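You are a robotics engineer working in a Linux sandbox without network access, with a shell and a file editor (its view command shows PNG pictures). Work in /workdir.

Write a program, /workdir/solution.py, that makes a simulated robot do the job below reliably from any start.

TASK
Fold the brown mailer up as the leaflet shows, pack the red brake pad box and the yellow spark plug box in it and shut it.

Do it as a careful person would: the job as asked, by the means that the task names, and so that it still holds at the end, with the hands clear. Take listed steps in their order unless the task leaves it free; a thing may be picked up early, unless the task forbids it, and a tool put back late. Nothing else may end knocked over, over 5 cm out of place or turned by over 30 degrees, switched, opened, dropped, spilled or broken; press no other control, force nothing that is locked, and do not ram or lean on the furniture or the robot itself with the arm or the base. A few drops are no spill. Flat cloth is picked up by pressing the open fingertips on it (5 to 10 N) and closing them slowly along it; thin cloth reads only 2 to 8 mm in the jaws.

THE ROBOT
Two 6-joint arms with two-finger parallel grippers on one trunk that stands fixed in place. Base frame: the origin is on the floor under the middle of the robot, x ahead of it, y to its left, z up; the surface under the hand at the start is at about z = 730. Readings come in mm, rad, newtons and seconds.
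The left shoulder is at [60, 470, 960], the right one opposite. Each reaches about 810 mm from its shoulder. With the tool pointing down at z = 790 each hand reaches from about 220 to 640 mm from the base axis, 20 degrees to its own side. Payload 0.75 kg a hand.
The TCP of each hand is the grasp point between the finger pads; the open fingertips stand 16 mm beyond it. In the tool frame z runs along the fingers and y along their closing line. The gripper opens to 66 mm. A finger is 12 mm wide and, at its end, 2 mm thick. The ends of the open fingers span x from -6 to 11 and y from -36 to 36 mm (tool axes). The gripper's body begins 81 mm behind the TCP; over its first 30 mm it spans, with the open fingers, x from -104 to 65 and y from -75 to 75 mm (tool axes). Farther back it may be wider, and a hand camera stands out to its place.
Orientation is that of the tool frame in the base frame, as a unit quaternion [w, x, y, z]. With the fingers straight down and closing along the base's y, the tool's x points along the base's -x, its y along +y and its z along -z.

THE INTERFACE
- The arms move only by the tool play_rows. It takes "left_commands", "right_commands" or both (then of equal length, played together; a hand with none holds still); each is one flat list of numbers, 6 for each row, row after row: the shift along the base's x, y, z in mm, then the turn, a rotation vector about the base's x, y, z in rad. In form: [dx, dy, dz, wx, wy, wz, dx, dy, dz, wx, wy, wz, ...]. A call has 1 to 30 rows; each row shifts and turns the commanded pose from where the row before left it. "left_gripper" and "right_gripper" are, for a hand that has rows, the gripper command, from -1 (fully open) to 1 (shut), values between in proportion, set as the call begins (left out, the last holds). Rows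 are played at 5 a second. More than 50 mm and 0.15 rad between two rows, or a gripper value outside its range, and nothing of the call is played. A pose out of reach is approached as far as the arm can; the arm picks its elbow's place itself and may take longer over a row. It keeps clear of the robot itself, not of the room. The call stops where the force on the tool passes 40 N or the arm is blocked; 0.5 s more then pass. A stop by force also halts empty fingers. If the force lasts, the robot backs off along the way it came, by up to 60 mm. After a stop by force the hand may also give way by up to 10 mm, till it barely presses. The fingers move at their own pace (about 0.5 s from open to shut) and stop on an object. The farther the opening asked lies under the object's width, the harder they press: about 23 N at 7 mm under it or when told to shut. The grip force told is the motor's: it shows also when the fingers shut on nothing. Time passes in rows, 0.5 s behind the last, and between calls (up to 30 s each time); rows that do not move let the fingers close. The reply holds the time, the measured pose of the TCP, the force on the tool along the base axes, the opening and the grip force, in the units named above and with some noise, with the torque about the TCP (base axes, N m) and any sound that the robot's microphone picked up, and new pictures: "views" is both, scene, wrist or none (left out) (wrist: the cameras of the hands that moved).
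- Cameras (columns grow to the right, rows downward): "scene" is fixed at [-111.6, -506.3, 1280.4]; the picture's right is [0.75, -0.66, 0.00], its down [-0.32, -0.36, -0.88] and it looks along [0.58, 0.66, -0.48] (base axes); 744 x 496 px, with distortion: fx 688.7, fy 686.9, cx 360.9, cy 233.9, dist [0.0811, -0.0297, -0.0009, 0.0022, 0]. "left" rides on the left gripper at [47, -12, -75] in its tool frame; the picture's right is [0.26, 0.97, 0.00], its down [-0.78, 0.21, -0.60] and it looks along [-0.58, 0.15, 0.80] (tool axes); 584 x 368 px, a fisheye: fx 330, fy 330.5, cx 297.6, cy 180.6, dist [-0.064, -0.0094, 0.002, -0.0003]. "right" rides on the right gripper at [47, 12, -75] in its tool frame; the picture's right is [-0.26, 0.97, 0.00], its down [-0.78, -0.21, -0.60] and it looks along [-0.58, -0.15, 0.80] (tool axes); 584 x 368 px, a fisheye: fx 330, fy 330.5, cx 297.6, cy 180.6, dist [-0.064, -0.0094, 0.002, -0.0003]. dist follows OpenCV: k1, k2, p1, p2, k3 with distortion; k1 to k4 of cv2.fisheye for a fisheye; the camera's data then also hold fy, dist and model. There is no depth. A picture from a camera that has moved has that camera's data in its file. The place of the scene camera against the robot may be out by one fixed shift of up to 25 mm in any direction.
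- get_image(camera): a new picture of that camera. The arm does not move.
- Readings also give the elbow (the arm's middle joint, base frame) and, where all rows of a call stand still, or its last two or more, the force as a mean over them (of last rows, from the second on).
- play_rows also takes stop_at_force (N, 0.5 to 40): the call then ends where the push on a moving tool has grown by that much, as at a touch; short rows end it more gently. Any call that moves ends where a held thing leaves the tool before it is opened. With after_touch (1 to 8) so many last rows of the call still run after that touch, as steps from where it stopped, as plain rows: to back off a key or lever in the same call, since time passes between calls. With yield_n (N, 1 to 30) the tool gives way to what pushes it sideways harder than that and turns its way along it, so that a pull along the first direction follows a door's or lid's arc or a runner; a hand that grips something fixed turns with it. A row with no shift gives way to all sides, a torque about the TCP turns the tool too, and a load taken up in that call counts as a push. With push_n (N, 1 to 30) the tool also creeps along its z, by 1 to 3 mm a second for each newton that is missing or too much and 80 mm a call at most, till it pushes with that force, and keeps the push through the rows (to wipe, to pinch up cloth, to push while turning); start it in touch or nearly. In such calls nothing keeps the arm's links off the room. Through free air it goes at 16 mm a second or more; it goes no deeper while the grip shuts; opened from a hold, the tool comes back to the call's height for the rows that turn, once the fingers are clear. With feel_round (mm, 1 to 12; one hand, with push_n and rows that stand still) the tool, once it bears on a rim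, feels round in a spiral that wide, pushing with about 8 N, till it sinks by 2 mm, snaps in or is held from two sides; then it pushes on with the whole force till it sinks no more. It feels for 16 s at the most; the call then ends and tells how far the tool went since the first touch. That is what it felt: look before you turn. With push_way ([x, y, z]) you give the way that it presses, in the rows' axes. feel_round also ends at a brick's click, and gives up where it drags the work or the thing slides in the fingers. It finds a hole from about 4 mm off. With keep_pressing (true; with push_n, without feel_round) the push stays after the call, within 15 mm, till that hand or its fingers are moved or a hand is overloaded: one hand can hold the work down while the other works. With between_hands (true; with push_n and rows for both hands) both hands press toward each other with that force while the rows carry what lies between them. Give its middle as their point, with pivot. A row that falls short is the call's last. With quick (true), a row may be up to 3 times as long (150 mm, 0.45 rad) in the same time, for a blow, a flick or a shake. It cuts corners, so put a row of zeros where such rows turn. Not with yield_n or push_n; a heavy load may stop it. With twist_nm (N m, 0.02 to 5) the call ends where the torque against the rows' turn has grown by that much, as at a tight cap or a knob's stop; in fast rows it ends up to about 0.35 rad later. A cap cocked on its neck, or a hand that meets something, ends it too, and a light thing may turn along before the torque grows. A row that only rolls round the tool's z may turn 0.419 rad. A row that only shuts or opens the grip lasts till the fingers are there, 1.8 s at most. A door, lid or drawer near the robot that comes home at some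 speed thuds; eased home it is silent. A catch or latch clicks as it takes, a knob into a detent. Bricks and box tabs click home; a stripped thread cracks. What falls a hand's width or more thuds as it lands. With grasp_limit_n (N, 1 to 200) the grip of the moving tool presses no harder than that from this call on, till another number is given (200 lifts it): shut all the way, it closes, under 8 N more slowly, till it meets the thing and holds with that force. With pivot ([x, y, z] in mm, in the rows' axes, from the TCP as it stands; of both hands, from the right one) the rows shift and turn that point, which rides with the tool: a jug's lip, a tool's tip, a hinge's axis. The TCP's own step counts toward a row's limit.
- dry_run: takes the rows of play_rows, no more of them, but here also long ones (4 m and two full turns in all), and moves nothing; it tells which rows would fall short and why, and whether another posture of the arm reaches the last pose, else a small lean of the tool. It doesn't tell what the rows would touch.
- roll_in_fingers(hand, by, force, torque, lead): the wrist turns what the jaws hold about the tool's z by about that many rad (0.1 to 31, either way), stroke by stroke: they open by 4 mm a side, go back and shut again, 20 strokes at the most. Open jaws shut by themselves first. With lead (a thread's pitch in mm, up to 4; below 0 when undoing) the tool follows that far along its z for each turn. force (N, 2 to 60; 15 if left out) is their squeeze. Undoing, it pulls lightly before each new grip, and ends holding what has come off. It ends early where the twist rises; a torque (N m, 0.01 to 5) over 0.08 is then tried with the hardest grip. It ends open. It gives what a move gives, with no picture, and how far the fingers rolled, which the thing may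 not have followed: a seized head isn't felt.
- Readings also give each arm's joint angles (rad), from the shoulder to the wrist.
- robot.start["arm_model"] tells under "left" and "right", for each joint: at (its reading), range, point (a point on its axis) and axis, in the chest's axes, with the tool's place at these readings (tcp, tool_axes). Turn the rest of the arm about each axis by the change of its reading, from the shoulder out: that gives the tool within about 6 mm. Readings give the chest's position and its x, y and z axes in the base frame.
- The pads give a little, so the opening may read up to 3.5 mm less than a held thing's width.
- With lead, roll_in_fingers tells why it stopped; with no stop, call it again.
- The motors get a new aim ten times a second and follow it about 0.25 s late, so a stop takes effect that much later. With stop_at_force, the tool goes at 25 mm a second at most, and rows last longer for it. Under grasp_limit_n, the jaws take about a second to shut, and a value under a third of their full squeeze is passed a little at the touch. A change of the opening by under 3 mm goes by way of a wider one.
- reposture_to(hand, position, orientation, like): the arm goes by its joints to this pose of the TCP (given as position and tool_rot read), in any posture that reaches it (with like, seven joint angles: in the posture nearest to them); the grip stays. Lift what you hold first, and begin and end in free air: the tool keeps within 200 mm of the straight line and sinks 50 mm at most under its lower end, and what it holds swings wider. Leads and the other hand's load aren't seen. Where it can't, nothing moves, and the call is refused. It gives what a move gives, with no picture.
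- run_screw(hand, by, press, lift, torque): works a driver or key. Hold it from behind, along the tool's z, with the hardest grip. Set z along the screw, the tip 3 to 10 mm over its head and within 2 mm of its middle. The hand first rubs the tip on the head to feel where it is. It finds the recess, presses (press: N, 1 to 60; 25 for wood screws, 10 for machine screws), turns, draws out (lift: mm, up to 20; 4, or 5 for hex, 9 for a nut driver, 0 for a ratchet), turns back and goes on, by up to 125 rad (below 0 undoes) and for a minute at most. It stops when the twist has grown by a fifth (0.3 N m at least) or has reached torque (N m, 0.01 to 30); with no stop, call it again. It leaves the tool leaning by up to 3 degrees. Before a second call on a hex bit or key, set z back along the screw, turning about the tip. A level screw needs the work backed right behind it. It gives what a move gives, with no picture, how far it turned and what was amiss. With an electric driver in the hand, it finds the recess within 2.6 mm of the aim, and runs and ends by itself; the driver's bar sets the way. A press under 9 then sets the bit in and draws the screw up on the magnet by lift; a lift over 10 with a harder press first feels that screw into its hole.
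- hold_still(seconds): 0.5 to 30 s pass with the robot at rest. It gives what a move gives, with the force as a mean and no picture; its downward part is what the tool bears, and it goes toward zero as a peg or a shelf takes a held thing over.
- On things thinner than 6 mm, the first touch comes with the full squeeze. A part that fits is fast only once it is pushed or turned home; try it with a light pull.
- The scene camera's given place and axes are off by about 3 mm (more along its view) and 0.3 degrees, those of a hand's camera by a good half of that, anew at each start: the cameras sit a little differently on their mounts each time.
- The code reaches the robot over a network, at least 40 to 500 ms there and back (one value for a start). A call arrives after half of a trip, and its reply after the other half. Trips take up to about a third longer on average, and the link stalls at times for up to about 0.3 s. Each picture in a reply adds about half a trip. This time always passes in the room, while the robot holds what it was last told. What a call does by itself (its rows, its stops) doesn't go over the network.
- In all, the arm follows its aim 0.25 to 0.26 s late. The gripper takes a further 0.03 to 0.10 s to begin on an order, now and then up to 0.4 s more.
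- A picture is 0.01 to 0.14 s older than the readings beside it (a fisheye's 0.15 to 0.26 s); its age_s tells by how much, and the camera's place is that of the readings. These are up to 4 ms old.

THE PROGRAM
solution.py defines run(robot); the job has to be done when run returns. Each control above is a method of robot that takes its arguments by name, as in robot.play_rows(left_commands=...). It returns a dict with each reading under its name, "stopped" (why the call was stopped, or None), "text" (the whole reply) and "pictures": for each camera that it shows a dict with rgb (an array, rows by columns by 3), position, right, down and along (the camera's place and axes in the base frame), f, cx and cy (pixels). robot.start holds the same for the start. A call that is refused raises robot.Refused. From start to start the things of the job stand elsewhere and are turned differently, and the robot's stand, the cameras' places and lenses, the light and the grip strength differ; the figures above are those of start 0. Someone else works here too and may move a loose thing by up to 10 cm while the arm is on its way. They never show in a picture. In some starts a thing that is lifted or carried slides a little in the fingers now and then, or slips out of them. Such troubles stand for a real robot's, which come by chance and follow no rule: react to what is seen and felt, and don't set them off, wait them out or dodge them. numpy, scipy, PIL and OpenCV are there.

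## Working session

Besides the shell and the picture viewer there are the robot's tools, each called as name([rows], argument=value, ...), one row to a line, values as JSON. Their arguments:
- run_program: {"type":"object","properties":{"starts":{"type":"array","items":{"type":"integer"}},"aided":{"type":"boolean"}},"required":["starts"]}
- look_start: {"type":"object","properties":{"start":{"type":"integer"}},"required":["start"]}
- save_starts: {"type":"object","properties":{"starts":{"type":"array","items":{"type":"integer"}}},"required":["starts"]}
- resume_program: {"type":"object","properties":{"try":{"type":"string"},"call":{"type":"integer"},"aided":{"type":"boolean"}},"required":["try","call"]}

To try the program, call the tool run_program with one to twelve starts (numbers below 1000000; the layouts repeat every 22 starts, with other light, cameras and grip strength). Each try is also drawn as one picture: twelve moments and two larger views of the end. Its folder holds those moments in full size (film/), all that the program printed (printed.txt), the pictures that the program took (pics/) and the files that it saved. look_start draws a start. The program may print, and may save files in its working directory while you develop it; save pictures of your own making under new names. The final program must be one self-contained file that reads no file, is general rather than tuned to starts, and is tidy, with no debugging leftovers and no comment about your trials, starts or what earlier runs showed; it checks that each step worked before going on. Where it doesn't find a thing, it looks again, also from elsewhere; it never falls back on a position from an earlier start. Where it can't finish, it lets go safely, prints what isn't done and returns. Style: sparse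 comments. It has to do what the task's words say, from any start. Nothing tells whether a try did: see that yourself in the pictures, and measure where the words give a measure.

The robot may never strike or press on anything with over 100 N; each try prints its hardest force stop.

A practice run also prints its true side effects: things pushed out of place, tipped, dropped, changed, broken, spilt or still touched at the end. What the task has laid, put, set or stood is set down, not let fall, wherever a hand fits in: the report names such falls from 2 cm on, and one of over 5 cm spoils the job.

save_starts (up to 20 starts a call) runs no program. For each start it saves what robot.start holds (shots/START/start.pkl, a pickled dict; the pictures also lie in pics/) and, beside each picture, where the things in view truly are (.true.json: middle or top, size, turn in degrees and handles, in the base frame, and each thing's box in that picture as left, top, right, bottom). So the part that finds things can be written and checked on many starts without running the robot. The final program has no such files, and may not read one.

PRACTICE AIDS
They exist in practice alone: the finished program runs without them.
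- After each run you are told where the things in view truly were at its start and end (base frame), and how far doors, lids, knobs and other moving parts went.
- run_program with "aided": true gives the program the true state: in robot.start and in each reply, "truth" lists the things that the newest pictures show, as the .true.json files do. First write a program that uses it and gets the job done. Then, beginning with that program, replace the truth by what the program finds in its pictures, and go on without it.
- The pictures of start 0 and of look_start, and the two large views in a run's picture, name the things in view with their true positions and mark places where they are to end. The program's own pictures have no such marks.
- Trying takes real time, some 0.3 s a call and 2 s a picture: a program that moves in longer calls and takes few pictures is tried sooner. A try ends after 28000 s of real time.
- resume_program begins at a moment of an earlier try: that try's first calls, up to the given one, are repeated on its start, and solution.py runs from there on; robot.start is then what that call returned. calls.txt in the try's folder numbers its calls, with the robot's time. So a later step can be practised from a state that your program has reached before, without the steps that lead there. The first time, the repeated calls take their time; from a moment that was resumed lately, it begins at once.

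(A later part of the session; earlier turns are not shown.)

run_program(starts=[133,134,138,139,142,144,145,147,148,149,150,153], aided=true)

```text
start 133: the program crashed; ended at 3 s after 1 calls; force stops 0; side effects: none; picture: runs/061_start133/film.png
truly, at the start (base frame, mm): brown mailer middle [354.0, 38.0, 731.0], turned -57.0 degrees; red brake pad box middle [487.0, -222.0, 741.0], turned 158.0 degrees; brown mailer inside top [358.0, 41.0, 733.0], turned -57.0 degrees; yellow spark plug box middle [564.0, -140.0, 741.0], turned -109.0 degrees; brown mailer left outer wall middle [288.0, 141.0, 731.0], turned to -0.0 degrees (shut 90.0, open 0.0); brown mailer left back ear middle [359.0, 176.0, 731.0], turned to 0.0 degrees (shut 90.0, open 0.0); brown mailer back wall middle [422.0, 82.0, 731.0], turned to -0.0 degrees (shut 90.0, open 0.0); brown mailer left wall top middle [270.0, 168.0, 731.0], turned to -0.0 degrees (shut 90.0, open 0.0); brown mailer left front ear middle [227.0, 90.0, 731.0], turned to -0.0 degrees (shut 90.0, open 0.0); brown mailer front wall middle [287.0, -5.0, 731.0], turned to 0.0 degrees (shut 90.0, open 0.0); brown mailer left inner wall middle [253.0, 195.0, 731.0], turned to -0.0 degrees (shut 90.0, open 0.0); brown mailer left lid wing middle [432.0, 212.0, 731.0], turned to 0.0 degrees (shut 90.0, open 0.0); brown mailer lid middle [488.0, 125.0, 731.0], turned to -0.0 degrees (shut 90.0, open 0.0); blue jet kit box middle [323.0, -163.0, 739.0], turned -121.0 degrees; brown mailer right back ear middle [482.0, -13.0, 731.0], turned to 0.0 degrees (shut 90.0, open 0.0); brown mailer right outer wall middle [421.0, -64.0, 731.0], turned to -0.0 degrees (shut 90.0, open 0.0)
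truly, at the end (base frame, mm): brown mailer middle [354.0, 38.0, 731.0], turned -57.0 degrees; red brake pad box middle [487.0, -222.0, 741.0], turned 158.0 degrees; brown mailer inside top [358.0, 41.0, 733.0], turned -57.0 degrees; yellow spark plug box middle [564.0, -140.0, 741.0], turned -109.0 degrees; round orange lens middle [305.0, -300.0, 754.0], turned -90.0 degrees; blue jet kit box middle [323.0, -163.0, 739.0], turned -121.0 degrees; round orange lens middle [405.0, -300.0, 754.0], turned -90.0 degrees; brown mailer right front ear middle [349.0, -99.0, 731.0], turned to -0.0 degrees (shut 90.0, open 0.0); chrome reflector bowl middle [370.0, -385.0, 741.0], turned -90.0 degrees; brown mailer left outer wall middle [288.0, 141.0, 731.0], turned to -0.0 degrees (shut 90.0, open 0.0); brown mailer left back ear middle [359.0, 176.0, 731.0], turned to 0.0 degrees (shut 90.0, open 0.0); brown mailer back wall middle [422.0, 82.0, 731.0], turned to -0.0 degrees (shut 90.0, open 0.0); brown mailer left wall top middle [270.0, 168.0, 731.0], turned to -0.0 degrees (shut 90.0, open 0.0); brown mailer left front ear middle [227.0, 90.0, 731.0], turned to -0.0 degrees (shut 90.0, open 0.0); brown mailer front wall middle [287.0, -5.0, 731.0], turned to 0.0 degrees (shut 90.0, open 0.0); brown mailer right inner wall middle [456.0, -118.0, 731.0], turned to -0.0 degrees (shut 90.0, open 0.0)
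truly, parts that move: brown mailer left outer wall turns from 90 (shut) to 0 (open) degrees: -0 at the start, -0 to -0 on the way, -0 at the end; brown mailer left back ear turns from 90 (shut) to 0 (open) degrees: 0 at the start, 0 to 0 on the way, 0 at the end; brown mailer back wall turns from 90 (shut) to 0 (open) degrees: -0 at the start, -0 to -0 on the way, -0 at the end; brown mailer left wall top turns from 90 (shut) to 0 (open) degrees: -0 at the start, -0 to -0 on the way, -0 at the end; brown mailer left front ear turns from 90 (shut) to 0 (open) degrees: -0 at the start, -0 to -0 on the way, -0 at the end; brown mailer front wall turns from 90 (shut) to 0 (open) degrees: 0 at the start, 0 to 0 on the way, 0 at the end; brown mailer left inner wall turns from 90 (shut) to 0 (open) degrees: -0 at the start, -0 to -0 on the way, -0 at the end; brown mailer left lid wing turns from 90 (shut) to 0 (open) degrees: 0 at the start, 0 to 0 on the way, 0 at the end
Traceback (most recent call last):
  File "solution.py", line 735, in run
    try: script(job)
         ~~~~~~^^^^^
  File "solution.py", line 1397, in script
    elif not j.achieve(step): raise Trouble(step.name + ' not done')
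             ~~~~~~~~~^^^^^^
  File "solution.py", line 1368, in achieve
    self.attempt(step.name, step.action)
    ~~~~~~~~~~~~^^^^^^^^^^^^^^^^^^^^^^^^
  File "solution.py", line 1359, in attempt
    action()
    ~~~~~~^^
  File "solution.py", line 697, in survey
    super().survey()
    ~~~~~~~~~~~~~~^^
  File "solution.py", line 875, in survey
    self.park(self.R)
    ~~~~~~~~~^^^^^^^^
  File "solution.py", line 891, in park
    self.travel(hand, self.outlook(hand, 265))
    ~~~~~~~~~~~^^^^^^^^^^^^^^^^^^^^^^^^^^^^^^^
  File "solution.py", line 852, in travel
    self.rig.play({hand: self.route(hand, *points)}, None if opening is None else {hand: grip_for(opening)}, [hand], **options)
    ~~~~~~~~~~~~~^^^^^^^^^^^^^^^^^^^^^^^^^^^^^^^^^^^^^^^^^^^^^^^^^^^^^^^^^^^^^^^^^^^^^^^^^^^^^^^^^^^^^^^^^^^^^^^^^^^^^^^^^^^^^^
  File "solution.py", line 279, in play
    self.call(self.robot.play_rows, rest, **args, views=views if n <= 30 else 'none', **options)
    ~~~~~~~~~^^^^^^^^^^^^^^^^^^^^^^^^^^^^^^^^^^^^^^^^^^^^^^^^^^^^^^^^^^^^^^^^^^^^^^^^^^^^^^^^^^^
  File "solution.py", line 305, in call
    self.noted(moving)
    ~~~~~~~~~~^^^^^^^^
  File "solution.py", line 677, in noted
    s = ' | '.join('%s %s d%s F%s o%.0f g%.0f' % (h.name[0], (Mi @ h.now)[:3, 3], ((Mi @ h.now)[:3, 3] - (Mi @ h.aim)[:3, 3]).round().astype(int), (h.force @ job.M[:3, :3]).round().astype(int), h.opening, r[h.name + '_gripper_force']) for h in shown)
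  File "solution.py", line 677, in <genexpr>
    s = ' | '.join('%s %s d%s F%s o%.0f g%.0f' % (h.name[0], (Mi @ h.now)[:3, 3], ((Mi @ h.now)[:3, 3] - (Mi @ h.aim)[:3, 3]).round().astype(int), (h.force @ job.M[:3, :3]).round().astype(int), h.opening, r[h.name + '_gripper_force']) for h in shown)
                                                                                                                                                    ^^^^^^^
AttributeError: 'Hand' object has no attribute 'force'

start 134: the program crashed; ended at 3 s after 1 calls; force stops 0; side effects: none; picture: runs/061_start134/film.png
truly, at the start (base frame, mm): brown mailer middle [372.0, 30.0, 731.0], turned -93.0 degrees; red brake pad box middle [545.0, -171.0, 741.0], turned -118.0 degrees; brown mailer inside top [376.0, 30.0, 733.0], turned -93.0 degrees; yellow spark plug box middle [484.0, -243.0, 741.0], turned -87.0 degrees; brown mailer front wall middle [292.0, 35.0, 731.0], turned to 0.0 degrees (shut 90.0, open 0.0); brown mailer left front ear middle [300.0, 147.0, 731.0], turned to -0.0 degrees (shut 90.0, open 0.0); brown mailer right inner wall middle [361.0, -156.0, 731.0], turned to -0.0 degrees (shut 90.0, open 0.0); round orange lens middle [355.0, -300.0, 754.0], turned -90.0 degrees; brown mailer right wall top middle [363.0, -124.0, 731.0], turned to -0.0 degrees (shut 90.0, open 0.0); brown mailer right outer wall middle [365.0, -92.0, 731.0], turned to -0.0 degrees (shut 90.0, open 0.0); brown mailer right front ear middle [286.0, -77.0, 731.0], turned to -0.0 degrees (shut 90.0, open 0.0); blue jet kit box middle [396.0, -232.0, 739.0], turned -94.0 degrees; brown mailer left outer wall middle [380.0, 152.0, 731.0], turned to -0.0 degrees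 (shut 90.0, open 0.0); brown mailer left wall top middle [382.0, 185.0, 731.0], turned to -0.0 degrees (shut 90.0, open 0.0); round orange lens middle [455.0, -300.0, 754.0], turned -90.0 degrees; brown mailer right back ear middle [444.0, -87.0, 731.0], turned to 0.0 degrees (shut 90.0, open 0.0)
truly, at the end (base frame, mm): brown mailer middle [372.0, 30.0, 731.0], turned -93.0 degrees; red brake pad box middle [545.0, -171.0, 741.0], turned -118.0 degrees; brown mailer inside top [376.0, 30.0, 733.0], turned -93.0 degrees; yellow spark plug box middle [484.0, -243.0, 741.0], turned -87.0 degrees; round orange lens middle [355.0, -300.0, 754.0], turned -90.0 degrees; blue jet kit box middle [396.0, -232.0, 739.0], turned -94.0 degrees; brown mailer right inner wall middle [361.0, -156.0, 731.0], turned to -0.0 degrees (shut 90.0, open 0.0); brown mailer right wall top middle [363.0, -124.0, 731.0], turned to -0.0 degrees (shut 90.0, open 0.0); round orange lens middle [455.0, -300.0, 754.0], turned -90.0 degrees; brown mailer right front ear middle [286.0, -77.0, 731.0], turned to -0.0 degrees (shut 90.0, open 0.0); brown mailer right outer wall middle [365.0, -92.0, 731.0], turned to -0.0 degrees (shut 90.0, open 0.0); large white bulb middle [330.0, -417.0, 757.0], turned -90.0 degrees; chrome reflector bowl middle [420.0, -385.0, 741.0], turned -90.0 degrees; brown mailer right back ear middle [444.0, -87.0, 731.0], turned to 0.0 degrees (shut 90.0, open 0.0); small orange bulb middle [330.0, -465.0, 754.0], turned -90.0 degrees; brown mailer front wall middle [292.0, 35.0, 731.0], turned to 0.0 degrees (shut 90.0, open 0.0)
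truly, parts that move: brown mailer front wall turns from 90 (shut) to 0 (open) degrees: 0 at the start, 0 to 0 on the way, 0 at the end; brown mailer left front ear turns from 90 (shut) to 0 (open) degrees: -0 at the start, -0 to -0 on the way, -0 at the end; brown mailer right inner wall turns from 90 (shut) to 0 (open) degrees: -0 at the start, -0 to -0 on the way, -0 at the end; brown mailer right wall top turns from 90 (shut) to 0 (open) degrees: -0 at the start, -0 to -0 on the way, -0 at the end; brown mailer right outer wall turns from 90 (shut) to 0 (open) degrees: -0 at the start, -0 to -0 on the way, -0 at the end; brown mailer right front ear turns from 90 (shut) to 0 (open) degrees: -0 at the start, -0 to -0 on the way, -0 at the end; brown mailer left outer wall turns from 90 (shut) to 0 (open) degrees: -0 at the start, -0 to -0 on the way, -0 at the end; brown mailer left wall top turns from 90 (shut) to 0 (open) degrees: -0 at the start, -0 to -0 on the way, -0 at the end
Traceback (most recent call last):
  File "solution.py", line 735, in run
    try: script(job)
         ~~~~~~^^^^^
  File "solution.py", line 1397, in script
    elif not j.achieve(step): raise Trouble(step.name + ' not done')
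             ~~~~~~~~~^^^^^^
  File "solution.py", line 1368, in achieve
    self.attempt(step.name, step.action)
    ~~~~~~~~~~~~^^^^^^^^^^^^^^^^^^^^^^^^
  File "solution.py", line 1359, in attempt
    action()
    ~~~~~~^^
  File "solution.py", line 697, in survey
    super().survey()
    ~~~~~~~~~~~~~~^^
  File "solution.py", line 875, in survey
    self.park(self.R)
    ~~~~~~~~~^^^^^^^^
  File "solution.py", line 891, in park
    self.travel(hand, self.outlook(hand, 265))
    ~~~~~~~~~~~^^^^^^^^^^^^^^^^^^^^^^^^^^^^^^^
  File "solution.py", line 852, in travel
    self.rig.play({hand: self.route(hand, *points)}, None if opening is None else {hand: grip_for(opening)}, [hand], **options)
    ~~~~~~~~~~~~~^^^^^^^^^^^^^^^^^^^^^^^^^^^^^^^^^^^^^^^^^^^^^^^^^^^^^^^^^^^^^^^^^^^^^^^^^^^^^^^^^^^^^^^^^^^^^^^^^^^^^^^^^^^^^^
  File "solution.py", line 279, in play
    self.call(self.robot.play_rows, rest, **args, views=views if n <= 30 else 'none', **options)
    ~~~~~~~~~^^^^^^^^^^^^^^^^^^^^^^^^^^^^^^^^^^^^^^^^^^^^^^^^^^^^^^^^^^^^^^^^^^^^^^^^^^^^^^^^^^^
  File "solution.py", line 305, in call
    self.noted(moving)
    ~~~~~~~~~~^^^^^^^^
  File "solution.py", line 677, in noted
    s = ' | '.join('%s %s d%s F%s o%.0f g%.0f' % (h.name[0], (Mi @ h.now)[:3, 3], ((Mi @ h.now)[:3, 3] - (Mi @ h.aim)[:3, 3]).round().astype(int), (h.force @ job.M[:3, :3]).round().astype(int), h.opening, r[h.name + '_gripper_force']) for h in shown)
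  File "solution.py", line 677, in <genexpr>
    s = ' | '.join('%s %s d%s F%s o%.0f g%.0f' % (h.name[0], (Mi @ h.now)[:3, 3], ((Mi @ h.now)[:3, 3] - (Mi @ h.aim)[:3, 3]).round().astype(int), (h.force @ job.M[:3, :3]).round().astype(int), h.opening, r[h.name + '_gripper_force']) for h in shown)
                                                                                                                                                    ^^^^^^^
AttributeError: 'Hand' object has no attribute 'force'

start 138: the program crashed; ended at 3 s after 1 calls; force stops 0; side effects: none; picture: runs/061_start138/film.png
truly, at the start (base frame, mm): brown mailer middle [251.0, 7.0, 731.0], turned -79.0 degrees; red brake pad box middle [499.0, -248.0, 741.0], turned -147.0 degrees; brown mailer inside top [255.0, 8.0, 733.0], turned -79.0 degrees; yellow spark plug box middle [364.0, -260.0, 741.0], turned -85.0 degrees; brown mailer back wall middle [330.0, 22.0, 731.0], turned to -0.0 degrees (shut 90.0, open 0.0); brown mailer lid middle [408.0, 37.0, 731.0], turned to -0.0 degrees (shut 90.0, open 0.0); brown mailer left back ear middle [308.0, 132.0, 731.0], turned to 0.0 degrees (shut 90.0, open 0.0); brown mailer left lid wing middle [389.0, 138.0, 731.0], turned to 0.0 degrees (shut 90.0, open 0.0); brown mailer tuck flap middle [481.0, 51.0, 731.0], turned to -0.0 degrees (shut 90.0, open 0.0); brown mailer left outer wall middle [228.0, 128.0, 731.0], turned to -0.0 degrees (shut 90.0, open 0.0); brown mailer right lid wing middle [427.0, -64.0, 731.0], turned to 0.0 degrees (shut 90.0, open 0.0); brown mailer right back ear middle [349.0, -89.0, 731.0], turned to 0.0 degrees (shut 90.0, open 0.0); round orange lens middle [355.0, -350.0, 754.0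], turned -90.0 degrees; brown mailer left wall top middle [222.0, 159.0, 731.0], turned to -0.0 degrees (shut 90.0, open 0.0); brown mailer right outer wall middle [274.0, -113.0, 731.0], turned to -0.0 degrees (shut 90.0, open 0.0); brown mailer front wall middle [172.0, -8.0, 731.0], turned to 0.0 degrees (shut 90.0, open 0.0)
truly, at the end (base frame, mm): brown mailer middle [251.0, 7.0, 731.0], turned -79.0 degrees; red brake pad box middle [499.0, -248.0, 741.0], turned -147.0 degrees; brown mailer inside top [255.0, 8.0, 733.0], turned -79.0 degrees; yellow spark plug box middle [364.0, -260.0, 741.0], turned -85.0 degrees; blue jet kit box middle [234.0, -252.0, 739.0], turned -105.0 degrees; round orange lens middle [255.0, -350.0, 754.0], turned -90.0 degrees; brown mailer right inner wall middle [285.0, -176.0, 731.0], turned to -0.0 degrees (shut 90.0, open 0.0); round orange lens middle [355.0, -350.0, 754.0], turned -90.0 degrees; brown mailer right wall top middle [280.0, -145.0, 731.0], turned to -0.0 degrees (shut 90.0, open 0.0); brown mailer back wall middle [330.0, 22.0, 731.0], turned to -0.0 degrees (shut 90.0, open 0.0); brown mailer right outer wall middle [274.0, -113.0, 731.0], turned to -0.0 degrees (shut 90.0, open 0.0); brown mailer lid middle [408.0, 37.0, 731.0], turned to -0.0 degrees (shut 90.0, open 0.0); brown mailer left back ear middle [308.0, 132.0, 731.0], turned to 0.0 degrees (shut 90.0, open 0.0); brown mailer left lid wing middle [389.0, 138.0, 731.0], turned to 0.0 degrees (shut 90.0, open 0.0); brown mailer right front ear middle [194.0, -118.0, 731.0], turned to -0.0 degrees (shut 90.0, open 0.0); brown mailer right back ear middle [349.0, -89.0, 731.0], turned to 0.0 degrees (shut 90.0, open 0.0)
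truly, parts that move: brown mailer back wall turns from 90 (shut) to 0 (open) degrees: -0 at the start, -0 to -0 on the way, -0 at the end; brown mailer lid turns from 90 (shut) to 0 (open) degrees: -0 at the start, -0 to -0 on the way, -0 at the end; brown mailer left back ear turns from 90 (shut) to 0 (open) degrees: 0 at the start, 0 to 0 on the way, 0 at the end; brown mailer left lid wing turns from 90 (shut) to 0 (open) degrees: 0 at the start, 0 to 0 on the way, 0 at the end; brown mailer tuck flap turns from 90 (shut) to 0 (open) degrees: -0 at the start, -0 to -0 on the way, -0 at the end; brown mailer left outer wall turns from 90 (shut) to 0 (open) degrees: -0 at the start, -0 to -0 on the way, -0 at the end; brown mailer right lid wing turns from 90 (shut) to 0 (open) degrees: 0 at the start, 0 to 0 on the way, 0 at the end; brown mailer right back ear turns from 90 (shut) to 0 (open) degrees: 0 at the start, 0 to 0 on the way, 0 at the end
Traceback (most recent call last):
  File "solution.py", line 735, in run
    try: script(job)
         ~~~~~~^^^^^
  File "solution.py", line 1397, in script
    elif not j.achieve(step): raise Trouble(step.name + ' not done')
             ~~~~~~~~~^^^^^^
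  File "solution.py", line 1368, in achieve
    self.attempt(step.name, step.action)
    ~~~~~~~~~~~~^^^^^^^^^^^^^^^^^^^^^^^^
  File "solution.py", line 1359, in attempt
    action()
    ~~~~~~^^
  File "solution.py", line 697, in survey
    super().survey()
    ~~~~~~~~~~~~~~^^
  File "solution.py", line 875, in survey
    self.park(self.R)
    ~~~~~~~~~^^^^^^^^
  File "solution.py", line 891, in park
    self.travel(hand, self.outlook(hand, 265))
    ~~~~~~~~~~~^^^^^^^^^^^^^^^^^^^^^^^^^^^^^^^
  File "solution.py", line 852, in travel
    self.rig.play({hand: self.route(hand, *points)}, None if opening is None else {hand: grip_for(opening)}, [hand], **options)
    ~~~~~~~~~~~~~^^^^^^^^^^^^^^^^^^^^^^^^^^^^^^^^^^^^^^^^^^^^^^^^^^^^^^^^^^^^^^^^^^^^^^^^^^^^^^^^^^^^^^^^^^^^^^^^^^^^^^^^^^^^^^
  File "solution.py", line 279, in play
    self.call(self.robot.play_rows, rest, **args, views=views if n <= 30 else 'none', **options)
    ~~~~~~~~~^^^^^^^^^^^^^^^^^^^^^^^^^^^^^^^^^^^^^^^^^^^^^^^^^^^^^^^^^^^^^^^^^^^^^^^^^^^^^^^^^^^
  File "solution.py", line 305, in call
    self.noted(moving)
    ~~~~~~~~~~^^^^^^^^
  File "solution.py", line 677, in noted
    s = ' | '.join('%s %s d%s F%s o%.0f g%.0f' % (h.name[0], (Mi @ h.now)[:3, 3], ((Mi @ h.now)[:3, 3] - (Mi @ h.aim)[:3, 3]).round().astype(int), (h.force @ job.M[:3, :3]).round().astype(int), h.opening, r[h.name + '_gripper_force']) for h in shown)
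  File "solution.py", line 677, in <genexpr>
    s = ' | '.join('%s %s d%s F%s o%.0f g%.0f' % (h.name[0], (Mi @ h.now)[:3, 3], ((Mi @ h.now)[:3, 3] - (Mi @ h.aim)[:3, 3]).round().astype(int), (h.force @ job.M[:3, :3]).round().astype(int), h.opening, r[h.name + '_gripper_force']) for h in shown)
                                                                                                                                                    ^^^^^^^
AttributeError: 'Hand' object has no attribute 'force'

start 139: the program crashed; ended at 3 s after 1 calls; force stops 0; side effects: none; picture: runs/061_start139/film.png
truly, at the start (base frame, mm): brown mailer middle [352.0, 57.0, 731.0], turned -106.0 degrees; red brake pad box middle [576.0, -151.0, 741.0], turned -166.0 degrees; brown mailer inside top [356.0, 56.0, 733.0], turned -106.0 degrees; yellow spark plug box middle [377.0, -223.0, 741.0], turned -118.0 degrees; brown mailer back wall middle [430.0, 34.0, 731.0], turned to -0.0 degrees (shut 90.0, open 0.0); brown mailer left back ear middle [460.0, 142.0, 731.0], turned to 0.0 degrees (shut 90.0, open 0.0); brown mailer left outer wall middle [387.0, 174.0, 731.0], turned to -0.0 degrees (shut 90.0, open 0.0); brown mailer left wall top middle [396.0, 205.0, 731.0], turned to -0.0 degrees (shut 90.0, open 0.0); brown mailer left lid wing middle [535.0, 110.0, 731.0], turned to 0.0 degrees (shut 90.0, open 0.0); brown mailer left front ear middle [308.0, 187.0, 731.0], turned to -0.0 degrees (shut 90.0, open 0.0); brown mailer front wall middle [275.0, 79.0, 731.0], turned to 0.0 degrees (shut 90.0, open 0.0); brown mailer lid middle [505.0, 12.0, 731.0], turned to -0.0 degrees (shut 90.0, open 0.0); brown mailer left inner wall middle [405.0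, 235.0, 731.0], turned to -0.0 degrees (shut 90.0, open 0.0); brown mailer right back ear middle [396.0, -73.0, 731.0], turned to 0.0 degrees (shut 90.0, open 0.0); brown mailer right outer wall middle [318.0, -61.0, 731.0], turned to -0.0 degrees (shut 90.0, open 0.0); blue jet kit box middle [262.0, -205.0, 739.0], turned -110.0 degrees
truly, at the end (base frame, mm): brown mailer middle [352.0, 57.0, 731.0], turned -106.0 degrees; red brake pad box middle [576.0, -151.0, 741.0], turned -166.0 degrees; brown mailer inside top [356.0, 56.0, 733.0], turned -106.0 degrees; yellow spark plug box middle [377.0, -223.0, 741.0], turned -118.0 degrees; round orange lens middle [305.0, -300.0, 754.0], turned -90.0 degrees; blue jet kit box middle [262.0, -205.0, 739.0], turned -110.0 degrees; round orange lens middle [405.0, -300.0, 754.0], turned -90.0 degrees; brown mailer right inner wall middle [300.0, -122.0, 731.0], turned to -0.0 degrees (shut 90.0, open 0.0); brown mailer back wall middle [430.0, 34.0, 731.0], turned to -0.0 degrees (shut 90.0, open 0.0); brown mailer left back ear middle [460.0, 142.0, 731.0], turned to 0.0 degrees (shut 90.0, open 0.0); brown mailer left outer wall middle [387.0, 174.0, 731.0], turned to -0.0 degrees (shut 90.0, open 0.0); brown mailer left wall top middle [396.0, 205.0, 731.0], turned to -0.0 degrees (shut 90.0, open 0.0); brown mailer right wall top middle [308.0, -92.0, 731.0], turned to -0.0 degrees (shut 90.0, open 0.0); large white bulb middle [280.0, -417.0, 757.0], turned -90.0 degrees; brown mailer left lid wing middle [535.0, 110.0, 731.0], turned to 0.0 degrees (shut 90.0, open 0.0); brown mailer left front ear middle [308.0, 187.0, 731.0], turned to -0.0 degrees (shut 90.0, open 0.0)
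truly, parts that move: brown mailer back wall turns from 90 (shut) to 0 (open) degrees: -0 at the start, -0 to -0 on the way, -0 at the end; brown mailer left back ear turns from 90 (shut) to 0 (open) degrees: 0 at the start, 0 to 0 on the way, 0 at the end; brown mailer left outer wall turns from 90 (shut) to 0 (open) degrees: -0 at the start, -0 to -0 on the way, -0 at the end; brown mailer left wall top turns from 90 (shut) to 0 (open) degrees: -0 at the start, -0 to -0 on the way, -0 at the end; brown mailer left lid wing turns from 90 (shut) to 0 (open) degrees: 0 at the start, 0 to 0 on the way, 0 at the end; brown mailer left front ear turns from 90 (shut) to 0 (open) degrees: -0 at the start, -0 to -0 on the way, -0 at the end; brown mailer front wall turns from 90 (shut) to 0 (open) degrees: 0 at the start, 0 to 0 on the way, 0 at the end; brown mailer lid turns from 90 (shut) to 0 (open) degrees: -0 at the start, -0 to -0 on the way, -0 at the end
Traceback (most recent call last):
  File "solution.py", line 735, in run
    try: script(job)
         ~~~~~~^^^^^
  File "solution.py", line 1397, in script
    elif not j.achieve(step): raise Trouble(step.name + ' not done')
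             ~~~~~~~~~^^^^^^
  File "solution.py", line 1368, in achieve
    self.attempt(step.name, step.action)
    ~~~~~~~~~~~~^^^^^^^^^^^^^^^^^^^^^^^^
  File "solution.py", line 1359, in attempt
    action()
    ~~~~~~^^
  File "solution.py", line 697, in survey
    super().survey()
    ~~~~~~~~~~~~~~^^
  File "solution.py", line 875, in survey
    self.park(self.R)
    ~~~~~~~~~^^^^^^^^
  File "solution.py", line 891, in park
    self.travel(hand, self.outlook(hand, 265))
    ~~~~~~~~~~~^^^^^^^^^^^^^^^^^^^^^^^^^^^^^^^
  File "solution.py", line 852, in travel
    self.rig.play({hand: self.route(hand, *points)}, None if opening is None else {hand: grip_for(opening)}, [hand], **options)
    ~~~~~~~~~~~~~^^^^^^^^^^^^^^^^^^^^^^^^^^^^^^^^^^^^^^^^^^^^^^^^^^^^^^^^^^^^^^^^^^^^^^^^^^^^^^^^^^^^^^^^^^^^^^^^^^^^^^^^^^^^^^
  File "solution.py", line 279, in play
    self.call(self.robot.play_rows, rest, **args, views=views if n <= 30 else 'none', **options)
    ~~~~~~~~~^^^^^^^^^^^^^^^^^^^^^^^^^^^^^^^^^^^^^^^^^^^^^^^^^^^^^^^^^^^^^^^^^^^^^^^^^^^^^^^^^^^
  File "solution.py", line 305, in call
    self.noted(moving)
    ~~~~~~~~~~^^^^^^^^
  File "solution.py", line 677, in noted
    s = ' | '.join('%s %s d%s F%s o%.0f g%.0f' % (h.name[0], (Mi @ h.now)[:3, 3], ((Mi @ h.now)[:3, 3] - (Mi @ h.aim)[:3, 3]).round().astype(int), (h.force @ job.M[:3, :3]).round().astype(int), h.opening, r[h.name + '_gripper_force']) for h in shown)
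  File "solution.py", line 677, in <genexpr>
    s = ' | '.join('%s %s d%s F%s o%.0f g%.0f' % (h.name[0], (Mi @ h.now)[:3, 3], ((Mi @ h.now)[:3, 3] - (Mi @ h.aim)[:3, 3]).round().astype(int), (h.force @ job.M[:3, :3]).round().astype(int), h.opening, r[h.name + '_gripper_force']) for h in shown)
                                                                                                                                                    ^^^^^^^
AttributeError: 'Hand' object has no attribute 'force'

start 142: the program crashed; ended at 3 s after 1 calls; force stops 0; side effects: none; picture: runs/061_start142/film.png
truly, at the start (base frame, mm): brown mailer middle [343.0, 77.0, 731.0], turned -111.0 degrees; red brake pad box middle [505.0, -266.0, 741.0], turned -131.0 degrees; brown mailer inside top [346.0, 76.0, 733.0], turned -111.0 degrees; yellow spark plug box middle [483.0, -154.0, 741.0], turned -119.0 degrees; brown mailer front wall middle [268.0, 106.0, 731.0], turned to 0.0 degrees (shut 90.0, open 0.0); brown mailer back wall middle [418.0, 48.0, 731.0], turned to -0.0 degrees (shut 90.0, open 0.0); blue jet kit box middle [381.0, -159.0, 739.0], turned -98.0 degrees; brown mailer left outer wall middle [386.0, 192.0, 731.0], turned to -0.0 degrees (shut 90.0, open 0.0); brown mailer right inner wall middle [276.0, -97.0, 731.0], turned to -0.0 degrees (shut 90.0, open 0.0); brown mailer left front ear middle [309.0, 211.0, 731.0], turned to -0.0 degrees (shut 90.0, open 0.0); brown mailer left back ear middle [457.0, 154.0, 731.0], turned to 0.0 degrees (shut 90.0, open 0.0); brown mailer right wall top middle [287.0, -67.0, 731.0], turned to -0.0 degrees (shut 90.0, open 0.0); round orange lens middle [305.0, -300.0, 754.0], turned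 -90.0 degrees; brown mailer right outer wall middle [299.0, -37.0, 731.0], turned to -0.0 degrees (shut 90.0, open 0.0); brown mailer left wall top middle [398.0, 222.0, 731.0], turned to -0.0 degrees (shut 90.0, open 0.0); brown mailer right back ear middle [376.0, -56.0, 731.0], turned to 0.0 degrees (shut 90.0, open 0.0)
truly, at the end (base frame, mm): brown mailer middle [343.0, 77.0, 731.0], turned -111.0 degrees; red brake pad box middle [505.0, -266.0, 741.0], turned -131.0 degrees; brown mailer inside top [346.0, 76.0, 733.0], turned -111.0 degrees; yellow spark plug box middle [483.0, -154.0, 741.0], turned -119.0 degrees; round orange lens middle [305.0, -300.0, 754.0], turned -90.0 degrees; round orange lens middle [405.0, -300.0, 754.0], turned -90.0 degrees; blue jet kit box middle [381.0, -159.0, 739.0], turned -98.0 degrees; brown mailer right inner wall middle [276.0, -97.0, 731.0], turned to -0.0 degrees (shut 90.0, open 0.0); large white bulb middle [280.0, -417.0, 757.0], turned -90.0 degrees; chrome reflector bowl middle [370.0, -385.0, 741.0], turned -90.0 degrees; brown mailer right wall top middle [287.0, -67.0, 731.0], turned to -0.0 degrees (shut 90.0, open 0.0); brown mailer right outer wall middle [299.0, -37.0, 731.0], turned to -0.0 degrees (shut 90.0, open 0.0); brown mailer right back ear middle [376.0, -56.0, 731.0], turned to 0.0 degrees (shut 90.0, open 0.0); small orange bulb middle [280.0, -465.0, 754.0], turned -90.0 degrees; bulb rack middle [280.0, -465.0, 737.0], turned -90.0 degrees; red reflector button middle [360.0, -457.0, 737.0], turned -90.0 degrees
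truly, parts that move: brown mailer front wall turns from 90 (shut) to 0 (open) degrees: 0 at the start, 0 to 0 on the way, 0 at the end; brown mailer back wall turns from 90 (shut) to 0 (open) degrees: -0 at the start, -0 to -0 on the way, -0 at the end; brown mailer left outer wall turns from 90 (shut) to 0 (open) degrees: -0 at the start, -0 to -0 on the way, -0 at the end; brown mailer right inner wall turns from 90 (shut) to 0 (open) degrees: -0 at the start, -0 to -0 on the way, -0 at the end; brown mailer left front ear turns from 90 (shut) to 0 (open) degrees: -0 at the start, -0 to -0 on the way, -0 at the end; brown mailer left back ear turns from 90 (shut) to 0 (open) degrees: 0 at the start, 0 to 0 on the way, 0 at the end; brown mailer right wall top turns from 90 (shut) to 0 (open) degrees: -0 at the start, -0 to -0 on the way, -0 at the end; brown mailer right outer wall turns from 90 (shut) to 0 (open) degrees: -0 at the start, -0 to -0 on the way, -0 at the end
Traceback (most recent call last):
  File "solution.py", line 735, in run
    try: script(job)
         ~~~~~~^^^^^
  File "solution.py", line 1397, in script
    elif not j.achieve(step): raise Trouble(step.name + ' not done')
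             ~~~~~~~~~^^^^^^
  File "solution.py", line 1368, in achieve
    self.attempt(step.name, step.action)
    ~~~~~~~~~~~~^^^^^^^^^^^^^^^^^^^^^^^^
  File "solution.py", line 1359, in attempt
    action()
    ~~~~~~^^
  File "solution.py", line 697, in survey
    super().survey()
    ~~~~~~~~~~~~~~^^
  File "solution.py", line 875, in survey
    self.park(self.R)
    ~~~~~~~~~^^^^^^^^
  File "solution.py", line 891, in park
    self.travel(hand, self.outlook(hand, 265))
    ~~~~~~~~~~~^^^^^^^^^^^^^^^^^^^^^^^^^^^^^^^
  File "solution.py", line 852, in travel
    self.rig.play({hand: self.route(hand, *points)}, None if opening is None else {hand: grip_for(opening)}, [hand], **options)
    ~~~~~~~~~~~~~^^^^^^^^^^^^^^^^^^^^^^^^^^^^^^^^^^^^^^^^^^^^^^^^^^^^^^^^^^^^^^^^^^^^^^^^^^^^^^^^^^^^^^^^^^^^^^^^^^^^^^^^^^^^^^
  File "solution.py", line 279, in play
    self.call(self.robot.play_rows, rest, **args, views=views if n <= 30 else 'none', **options)
    ~~~~~~~~~^^^^^^^^^^^^^^^^^^^^^^^^^^^^^^^^^^^^^^^^^^^^^^^^^^^^^^^^^^^^^^^^^^^^^^^^^^^^^^^^^^^
  File "solution.py", line 305, in call
    self.noted(moving)
    ~~~~~~~~~~^^^^^^^^
  File "solution.py", line 677, in noted
    s = ' | '.join('%s %s d%s F%s o%.0f g%.0f' % (h.name[0], (Mi @ h.now)[:3, 3], ((Mi @ h.now)[:3, 3] - (Mi @ h.aim)[:3, 3]).round().astype(int), (h.force @ job.M[:3, :3]).round().astype(int), h.opening, r[h.name + '_gripper_force']) for h in shown)
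  File "solution.py", line 677, in <genexpr>
    s = ' | '.join('%s %s d%s F%s o%.0f g%.0f' % (h.name[0], (Mi @ h.now)[:3, 3], ((Mi @ h.now)[:3, 3] - (Mi @ h.aim)[:3, 3]).round().astype(int), (h.force @ job.M[:3, :3]).round().astype(int), h.opening, r[h.name + '_gripper_force']) for h in shown)
                                                                                                                                                    ^^^^^^^
AttributeError: 'Hand' object has no attribute 'force'

start 144: the program crashed; ended at 4 s after 1 calls; force stops 0; side effects: none; picture: runs/061_start144/film.png
truly, at the start (base frame, mm): brown mailer middle [328.0, -27.0, 731.0], turned -87.0 degrees; red brake pad box middle [493.0, -239.0, 741.0], turned 5.0 degrees; brown mailer inside top [332.0, -27.0, 733.0], turned -87.0 degrees; yellow spark plug box middle [530.0, -318.0, 741.0], turned -104.0 degrees; round orange lens middle [405.0, -400.0, 754.0], turned -90.0 degrees; blue jet kit box middle [321.0, -304.0, 739.0], turned -75.0 degrees; round orange lens middle [305.0, -400.0, 754.0], turned -90.0 degrees; brown mailer right inner wall middle [336.0, -214.0, 731.0], turned to -0.0 degrees (shut 90.0, open 0.0); brown mailer right wall top middle [335.0, -182.0, 731.0], turned to -0.0 degrees (shut 90.0, open 0.0); brown mailer right back ear middle [412.0, -136.0, 731.0], turned to 0.0 degrees (shut 90.0, open 0.0); brown mailer right outer wall middle [333.0, -150.0, 731.0], turned to -0.0 degrees (shut 90.0, open 0.0); brown mailer right lid wing middle [492.0, -123.0, 731.0], turned to 0.0 degrees (shut 90.0, open 0.0); chrome reflector bowl middle [370.0, -485.0, 741.0], turned -90.0 degrees; brown mailer right front ear middle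 [254.0, -143.0, 731.0], turned to -0.0 degrees (shut 90.0, open 0.0); brown mailer front wall middle [247.0, -31.0, 731.0], turned to 0.0 degrees (shut 90.0, open 0.0); large white bulb middle [280.0, -517.0, 757.0], turned -90.0 degrees
truly, at the end (base frame, mm): brown mailer middle [328.0, -27.0, 731.0], turned -87.0 degrees; red brake pad box middle [493.0, -239.0, 741.0], turned 5.0 degrees; brown mailer inside top [332.0, -27.0, 733.0], turned -87.0 degrees; yellow spark plug box middle [530.0, -318.0, 741.0], turned -104.0 degrees; brown mailer right inner wall middle [336.0, -214.0, 731.0], turned to -0.0 degrees (shut 90.0, open 0.0); blue jet kit box middle [321.0, -304.0, 739.0], turned -75.0 degrees; brown mailer right wall top middle [335.0, -182.0, 731.0], turned to -0.0 degrees (shut 90.0, open 0.0); brown mailer right outer wall middle [333.0, -150.0, 731.0], turned to -0.0 degrees (shut 90.0, open 0.0); brown mailer right front ear middle [254.0, -143.0, 731.0], turned to -0.0 degrees (shut 90.0, open 0.0); round orange lens middle [305.0, -400.0, 754.0], turned -90.0 degrees; brown mailer right back ear middle [412.0, -136.0, 731.0], turned to 0.0 degrees (shut 90.0, open 0.0); round orange lens middle [405.0, -400.0, 754.0], turned -90.0 degrees; brown mailer front wall middle [247.0, -31.0, 731.0], turned to 0.0 degrees (shut 90.0, open 0.0); brown mailer right lid wing middle [492.0, -123.0, 731.0], turned to 0.0 degrees (shut 90.0, open 0.0); brown mailer back wall middle [408.0, -24.0, 731.0], turned to -0.0 degrees (shut 90.0, open 0.0); chrome reflector bowl middle [370.0, -485.0, 741.0], turned -90.0 degrees
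truly, parts that move: brown mailer right inner wall turns from 90 (shut) to 0 (open) degrees: -0 at the start, -0 to -0 on the way, -0 at the end; brown mailer right wall top turns from 90 (shut) to 0 (open) degrees: -0 at the start, -0 to -0 on the way, -0 at the end; brown mailer right back ear turns from 90 (shut) to 0 (open) degrees: 0 at the start, 0 to 0 on the way, 0 at the end; brown mailer right outer wall turns from 90 (shut) to 0 (open) degrees: -0 at the start, -0 to -0 on the way, -0 at the end; brown mailer right lid wing turns from 90 (shut) to 0 (open) degrees: 0 at the start, 0 to 0 on the way, 0 at the end; brown mailer right front ear turns from 90 (shut) to 0 (open) degrees: -0 at the start, -0 to -0 on the way, -0 at the end; brown mailer front wall turns from 90 (shut) to 0 (open) degrees: 0 at the start, 0 to 0 on the way, 0 at the end; brown mailer back wall turns from 90 (shut) to 0 (open) degrees: -0 at the start, -0 to -0 on the way, -0 at the end
Traceback (most recent call last):
  File "solution.py", line 735, in run
    try: script(job)
         ~~~~~~^^^^^
  File "solution.py", line 1397, in script
    elif not j.achieve(step): raise Trouble(step.name + ' not done')
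             ~~~~~~~~~^^^^^^
  File "solution.py", line 1368, in achieve
    self.attempt(step.name, step.action)
    ~~~~~~~~~~~~^^^^^^^^^^^^^^^^^^^^^^^^
  File "solution.py", line 1359, in attempt
    action()
    ~~~~~~^^
  File "solution.py", line 697, in survey
    super().survey()
    ~~~~~~~~~~~~~~^^
  File "solution.py", line 875, in survey
    self.park(self.R)
    ~~~~~~~~~^^^^^^^^
  File "solution.py", line 891, in park
    self.travel(hand, self.outlook(hand, 265))
    ~~~~~~~~~~~^^^^^^^^^^^^^^^^^^^^^^^^^^^^^^^
  File "solution.py", line 852, in travel
    self.rig.play({hand: self.route(hand, *points)}, None if opening is None else {hand: grip_for(opening)}, [hand], **options)
    ~~~~~~~~~~~~~^^^^^^^^^^^^^^^^^^^^^^^^^^^^^^^^^^^^^^^^^^^^^^^^^^^^^^^^^^^^^^^^^^^^^^^^^^^^^^^^^^^^^^^^^^^^^^^^^^^^^^^^^^^^^^
  File "solution.py", line 279, in play
    self.call(self.robot.play_rows, rest, **args, views=views if n <= 30 else 'none', **options)
    ~~~~~~~~~^^^^^^^^^^^^^^^^^^^^^^^^^^^^^^^^^^^^^^^^^^^^^^^^^^^^^^^^^^^^^^^^^^^^^^^^^^^^^^^^^^^
  File "solution.py", line 305, in call
    self.noted(moving)
    ~~~~~~~~~~^^^^^^^^
  File "solution.py", line 677, in noted
    s = ' | '.join('%s %s d%s F%s o%.0f g%.0f' % (h.name[0], (Mi @ h.now)[:3, 3], ((Mi @ h.now)[:3, 3] - (Mi @ h.aim)[:3, 3]).round().astype(int), (h.force @ job.M[:3, :3]).round().astype(int), h.opening, r[h.name + '_gripper_force']) for h in shown)
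  File "solution.py", line 677, in <genexpr>
    s = ' | '.join('%s %s d%s F%s o%.0f g%.0f' % (h.name[0], (Mi @ h.now)[:3, 3], ((Mi @ h.now)[:3, 3] - (Mi @ h.aim)[:3, 3]).round().astype(int), (h.force @ job.M[:3, :3]).round().astype(int), h.opening, r[h.name + '_gripper_force']) for h in shown)
                                                                                                                                                    ^^^^^^^
AttributeError: 'Hand' object has no attribute 'force'

start 145: the program crashed; ended at 3 s after 1 calls; force stops 0; side effects: none; picture: runs/061_start145/film.png
truly, at the start (base frame, mm): brown mailer middle [335.0, 69.0, 731.0], turned -78.0 degrees; red brake pad box middle [509.0, -175.0, 741.0], turned -54.0 degrees; brown mailer inside top [339.0, 70.0, 733.0], turned -78.0 degrees; yellow spark plug box middle [380.0, -236.0, 741.0], turned -89.0 degrees; brown mailer left back ear middle [390.0, 195.0, 731.0], turned to 0.0 degrees (shut 90.0, open 0.0); brown mailer back wall middle [414.0, 86.0, 731.0], turned to -0.0 degrees (shut 90.0, open 0.0); brown mailer left outer wall middle [310.0, 189.0, 731.0], turned to -0.0 degrees (shut 90.0, open 0.0); brown mailer left lid wing middle [471.0, 203.0, 731.0], turned to 0.0 degrees (shut 90.0, open 0.0); brown mailer left wall top middle [304.0, 221.0, 731.0], turned to -0.0 degrees (shut 90.0, open 0.0); brown mailer lid middle [491.0, 101.0, 731.0], turned to -0.0 degrees (shut 90.0, open 0.0); brown mailer left inner wall middle [298.0, 252.0, 731.0], turned to -0.0 degrees (shut 90.0, open 0.0); brown mailer left front ear middle [235.0, 164.0, 731.0], turned to -0.0 degrees (shut 90.0, open 0.0); brown mailer front wall middle [256.0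, 53.0, 731.0], turned to 0.0 degrees (shut 90.0, open 0.0); brown mailer tuck flap middle [565.0, 117.0, 731.0], turned to -0.0 degrees (shut 90.0, open 0.0); brown mailer right back ear middle [435.0, -25.0, 731.0], turned to 0.0 degrees (shut 90.0, open 0.0); brown mailer right lid wing middle [512.0, 1.0, 731.0], turned to 0.0 degrees (shut 90.0, open 0.0)
truly, at the end (base frame, mm): brown mailer middle [335.0, 69.0, 731.0], turned -78.0 degrees; red brake pad box middle [509.0, -175.0, 741.0], turned -54.0 degrees; brown mailer inside top [339.0, 70.0, 733.0], turned -78.0 degrees; yellow spark plug box middle [380.0, -236.0, 741.0], turned -89.0 degrees; round orange lens middle [305.0, -300.0, 754.0], turned -90.0 degrees; round orange lens middle [405.0, -300.0, 754.0], turned -90.0 degrees; blue jet kit box middle [260.0, -138.0, 739.0], turned -97.0 degrees; brown mailer left back ear middle [390.0, 195.0, 731.0], turned to 0.0 degrees (shut 90.0, open 0.0); brown mailer back wall middle [414.0, 86.0, 731.0], turned to -0.0 degrees (shut 90.0, open 0.0); brown mailer left outer wall middle [310.0, 189.0, 731.0], turned to -0.0 degrees (shut 90.0, open 0.0); brown mailer right inner wall middle [373.0, -113.0, 731.0], turned to -0.0 degrees (shut 90.0, open 0.0); large white bulb middle [280.0, -417.0, 757.0], turned -90.0 degrees; brown mailer left lid wing middle [471.0, 203.0, 731.0], turned to 0.0 degrees (shut 90.0, open 0.0); chrome reflector bowl middle [370.0, -385.0, 741.0], turned -90.0 degrees; brown mailer left wall top middle [304.0, 221.0, 731.0], turned to -0.0 degrees (shut 90.0, open 0.0); brown mailer lid middle [491.0, 101.0, 731.0], turned to -0.0 degrees (shut 90.0, open 0.0)
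truly, parts that move: brown mailer left back ear turns from 90 (shut) to 0 (open) degrees: 0 at the start, 0 to 0 on the way, 0 at the end; brown mailer back wall turns from 90 (shut) to 0 (open) degrees: -0 at the start, -0 to -0 on the way, -0 at the end; brown mailer left outer wall turns from 90 (shut) to 0 (open) degrees: -0 at the start, -0 to -0 on the way, -0 at the end; brown mailer left lid wing turns from 90 (shut) to 0 (open) degrees: 0 at the start, 0 to 0 on the way, 0 at the end; brown mailer left wall top turns from 90 (shut) to 0 (open) degrees: -0 at the start, -0 to -0 on the way, -0 at the end; brown mailer lid turns from 90 (shut) to 0 (open) degrees: -0 at the start, -0 to -0 on the way, -0 at the end; brown mailer left inner wall turns from 90 (shut) to 0 (open) degrees: -0 at the start, -0 to -0 on the way, -0 at the end; brown mailer left front ear turns from 90 (shut) to 0 (open) degrees: -0 at the start, -0 to -0 on the way, -0 at the end
Traceback (most recent call last):
  File "solution.py", line 735, in run
    try: script(job)
         ~~~~~~^^^^^
  File "solution.py", line 1397, in script
    elif not j.achieve(step): raise Trouble(step.name + ' not done')
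             ~~~~~~~~~^^^^^^
  File "solution.py", line 1368, in achieve
    self.attempt(step.name, step.action)
    ~~~~~~~~~~~~^^^^^^^^^^^^^^^^^^^^^^^^
  File "solution.py", line 1359, in attempt
    action()
    ~~~~~~^^
  File "solution.py", line 697, in survey
    super().survey()
    ~~~~~~~~~~~~~~^^
  File "solution.py", line 875, in survey
    self.park(self.R)
    ~~~~~~~~~^^^^^^^^
  File "solution.py", line 891, in park
    self.travel(hand, self.outlook(hand, 265))
    ~~~~~~~~~~~^^^^^^^^^^^^^^^^^^^^^^^^^^^^^^^
  File "solution.py", line 852, in travel
    self.rig.play({hand: self.route(hand, *points)}, None if opening is None else {hand: grip_for(opening)}, [hand], **options)
    ~~~~~~~~~~~~~^^^^^^^^^^^^^^^^^^^^^^^^^^^^^^^^^^^^^^^^^^^^^^^^^^^^^^^^^^^^^^^^^^^^^^^^^^^^^^^^^^^^^^^^^^^^^^^^^^^^^^^^^^^^^^
  File "solution.py", line 279, in play
    self.call(self.robot.play_rows, rest, **args, views=views if n <= 30 else 'none', **options)
    ~~~~~~~~~^^^^^^^^^^^^^^^^^^^^^^^^^^^^^^^^^^^^^^^^^^^^^^^^^^^^^^^^^^^^^^^^^^^^^^^^^^^^^^^^^^^
  File "solution.py", line 305, in call
    self.noted(moving)
    ~~~~~~~~~~^^^^^^^^
  File "solution.py", line 677, in noted
    s = ' | '.join('%s %s d%s F%s o%.0f g%.0f' % (h.name[0], (Mi @ h.now)[:3, 3], ((Mi @ h.now)[:3, 3] - (Mi @ h.aim)[:3, 3]).round().astype(int), (h.force @ job.M[:3, :3]).round().astype(int), h.opening, r[h.name + '_gripper_force']) for h in shown)
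  File "solution.py", line 677, in <genexpr>
    s = ' | '.join('%s %s d%s F%s o%.0f g%.0f' % (h.name[0], (Mi @ h.now)[:3, 3], ((Mi @ h.now)[:3, 3] - (Mi @ h.aim)[:3, 3]).round().astype(int), (h.force @ job.M[:3, :3]).round().astype(int), h.opening, r[h.name + '_gripper_force']) for h in shown)
                                                                                                                                                    ^^^^^^^
AttributeError: 'Hand' object has no attribute 'force'

start 147: the program crashed; ended at 3 s after 1 calls; force stops 0; side effects: none; picture: runs/061_start147/film.png
truly, at the start (base frame, mm): brown mailer middle [378.0, 48.0, 731.0], turned -71.0 degrees; red brake pad box middle [554.0, -180.0, 741.0], turned 178.0 degrees; brown mailer inside top [382.0, 50.0, 733.0], turned -71.0 degrees; yellow spark plug box middle [462.0, -198.0, 741.0], turned 160.0 degrees; brown mailer front wall middle [302.0, 22.0, 731.0], turned to 0.0 degrees (shut 90.0, open 0.0); brown mailer left outer wall middle [337.0, 164.0, 731.0], turned to -0.0 degrees (shut 90.0, open 0.0); brown mailer left front ear middle [266.0, 128.0, 731.0], turned to -0.0 degrees (shut 90.0, open 0.0); brown mailer back wall middle [454.0, 75.0, 731.0], turned to -0.0 degrees (shut 90.0, open 0.0); brown mailer left wall top middle [327.0, 194.0, 731.0], turned to -0.0 degrees (shut 90.0, open 0.0); brown mailer left back ear middle [415.0, 181.0, 731.0], turned to 0.0 degrees (shut 90.0, open 0.0); brown mailer left inner wall middle [316.0, 224.0, 731.0], turned to -0.0 degrees (shut 90.0, open 0.0); round orange lens middle [305.0, -300.0, 754.0], turned -90.0 degrees; round orange lens middle [405.0, -300.0, 754.0], turned -90.0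 degrees; brown mailer right front ear middle [340.0, -84.0, 731.0], turned to -0.0 degrees (shut 90.0, open 0.0); brown mailer right outer wall middle [418.0, -67.0, 731.0], turned to -0.0 degrees (shut 90.0, open 0.0); blue jet kit box middle [299.0, -159.0, 739.0], turned -64.0 degrees
truly, at the end (base frame, mm): brown mailer middle [378.0, 48.0, 731.0], turned -71.0 degrees; red brake pad box middle [554.0, -180.0, 741.0], turned 178.0 degrees; brown mailer inside top [382.0, 50.0, 733.0], turned -71.0 degrees; yellow spark plug box middle [462.0, -198.0, 741.0], turned 160.0 degrees; round orange lens middle [305.0, -300.0, 754.0], turned -90.0 degrees; blue jet kit box middle [299.0, -159.0, 739.0], turned -64.0 degrees; round orange lens middle [405.0, -300.0, 754.0], turned -90.0 degrees; brown mailer front wall middle [302.0, 22.0, 731.0], turned to 0.0 degrees (shut 90.0, open 0.0); large white bulb middle [280.0, -417.0, 757.0], turned -90.0 degrees; brown mailer left outer wall middle [337.0, 164.0, 731.0], turned to -0.0 degrees (shut 90.0, open 0.0); brown mailer right front ear middle [340.0, -84.0, 731.0], turned to -0.0 degrees (shut 90.0, open 0.0); brown mailer left front ear middle [266.0, 128.0, 731.0], turned to -0.0 degrees (shut 90.0, open 0.0); chrome reflector bowl middle [370.0, -385.0, 741.0], turned -90.0 degrees; brown mailer back wall middle [454.0, 75.0, 731.0], turned to -0.0 degrees (shut 90.0, open 0.0); brown mailer left wall top middle [327.0, 194.0, 731.0], turned to -0.0 degrees (shut 90.0, open 0.0); brown mailer left back ear middle [415.0, 181.0, 731.0], turned to 0.0 degrees (shut 90.0, open 0.0)
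truly, parts that move: brown mailer front wall turns from 90 (shut) to 0 (open) degrees: 0 at the start, 0 to 0 on the way, 0 at the end; brown mailer left outer wall turns from 90 (shut) to 0 (open) degrees: -0 at the start, -0 to -0 on the way, -0 at the end; brown mailer left front ear turns from 90 (shut) to 0 (open) degrees: -0 at the start, -0 to -0 on the way, -0 at the end; brown mailer back wall turns from 90 (shut) to 0 (open) degrees: -0 at the start, -0 to -0 on the way, -0 at the end; brown mailer left wall top turns from 90 (shut) to 0 (open) degrees: -0 at the start, -0 to -0 on the way, -0 at the end; brown mailer left back ear turns from 90 (shut) to 0 (open) degrees: 0 at the start, 0 to 0 on the way, 0 at the end; brown mailer left inner wall turns from 90 (shut) to 0 (open) degrees: -0 at the start, -0 to -0 on the way, -0 at the end; brown mailer right front ear turns from 90 (shut) to 0 (open) degrees: -0 at the start, -0 to -0 on the way, -0 at the end
Traceback (most recent call last):
  File "solution.py", line 735, in run
    try: script(job)
         ~~~~~~^^^^^
  File "solution.py", line 1397, in script
    elif not j.achieve(step): raise Trouble(step.name + ' not done')
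             ~~~~~~~~~^^^^^^
  File "solution.py", line 1368, in achieve
    self.attempt(step.name, step.action)
    ~~~~~~~~~~~~^^^^^^^^^^^^^^^^^^^^^^^^
  File "solution.py", line 1359, in attempt
    action()
    ~~~~~~^^
  File "solution.py", line 697, in survey
    super().survey()
    ~~~~~~~~~~~~~~^^
  File "solution.py", line 875, in survey
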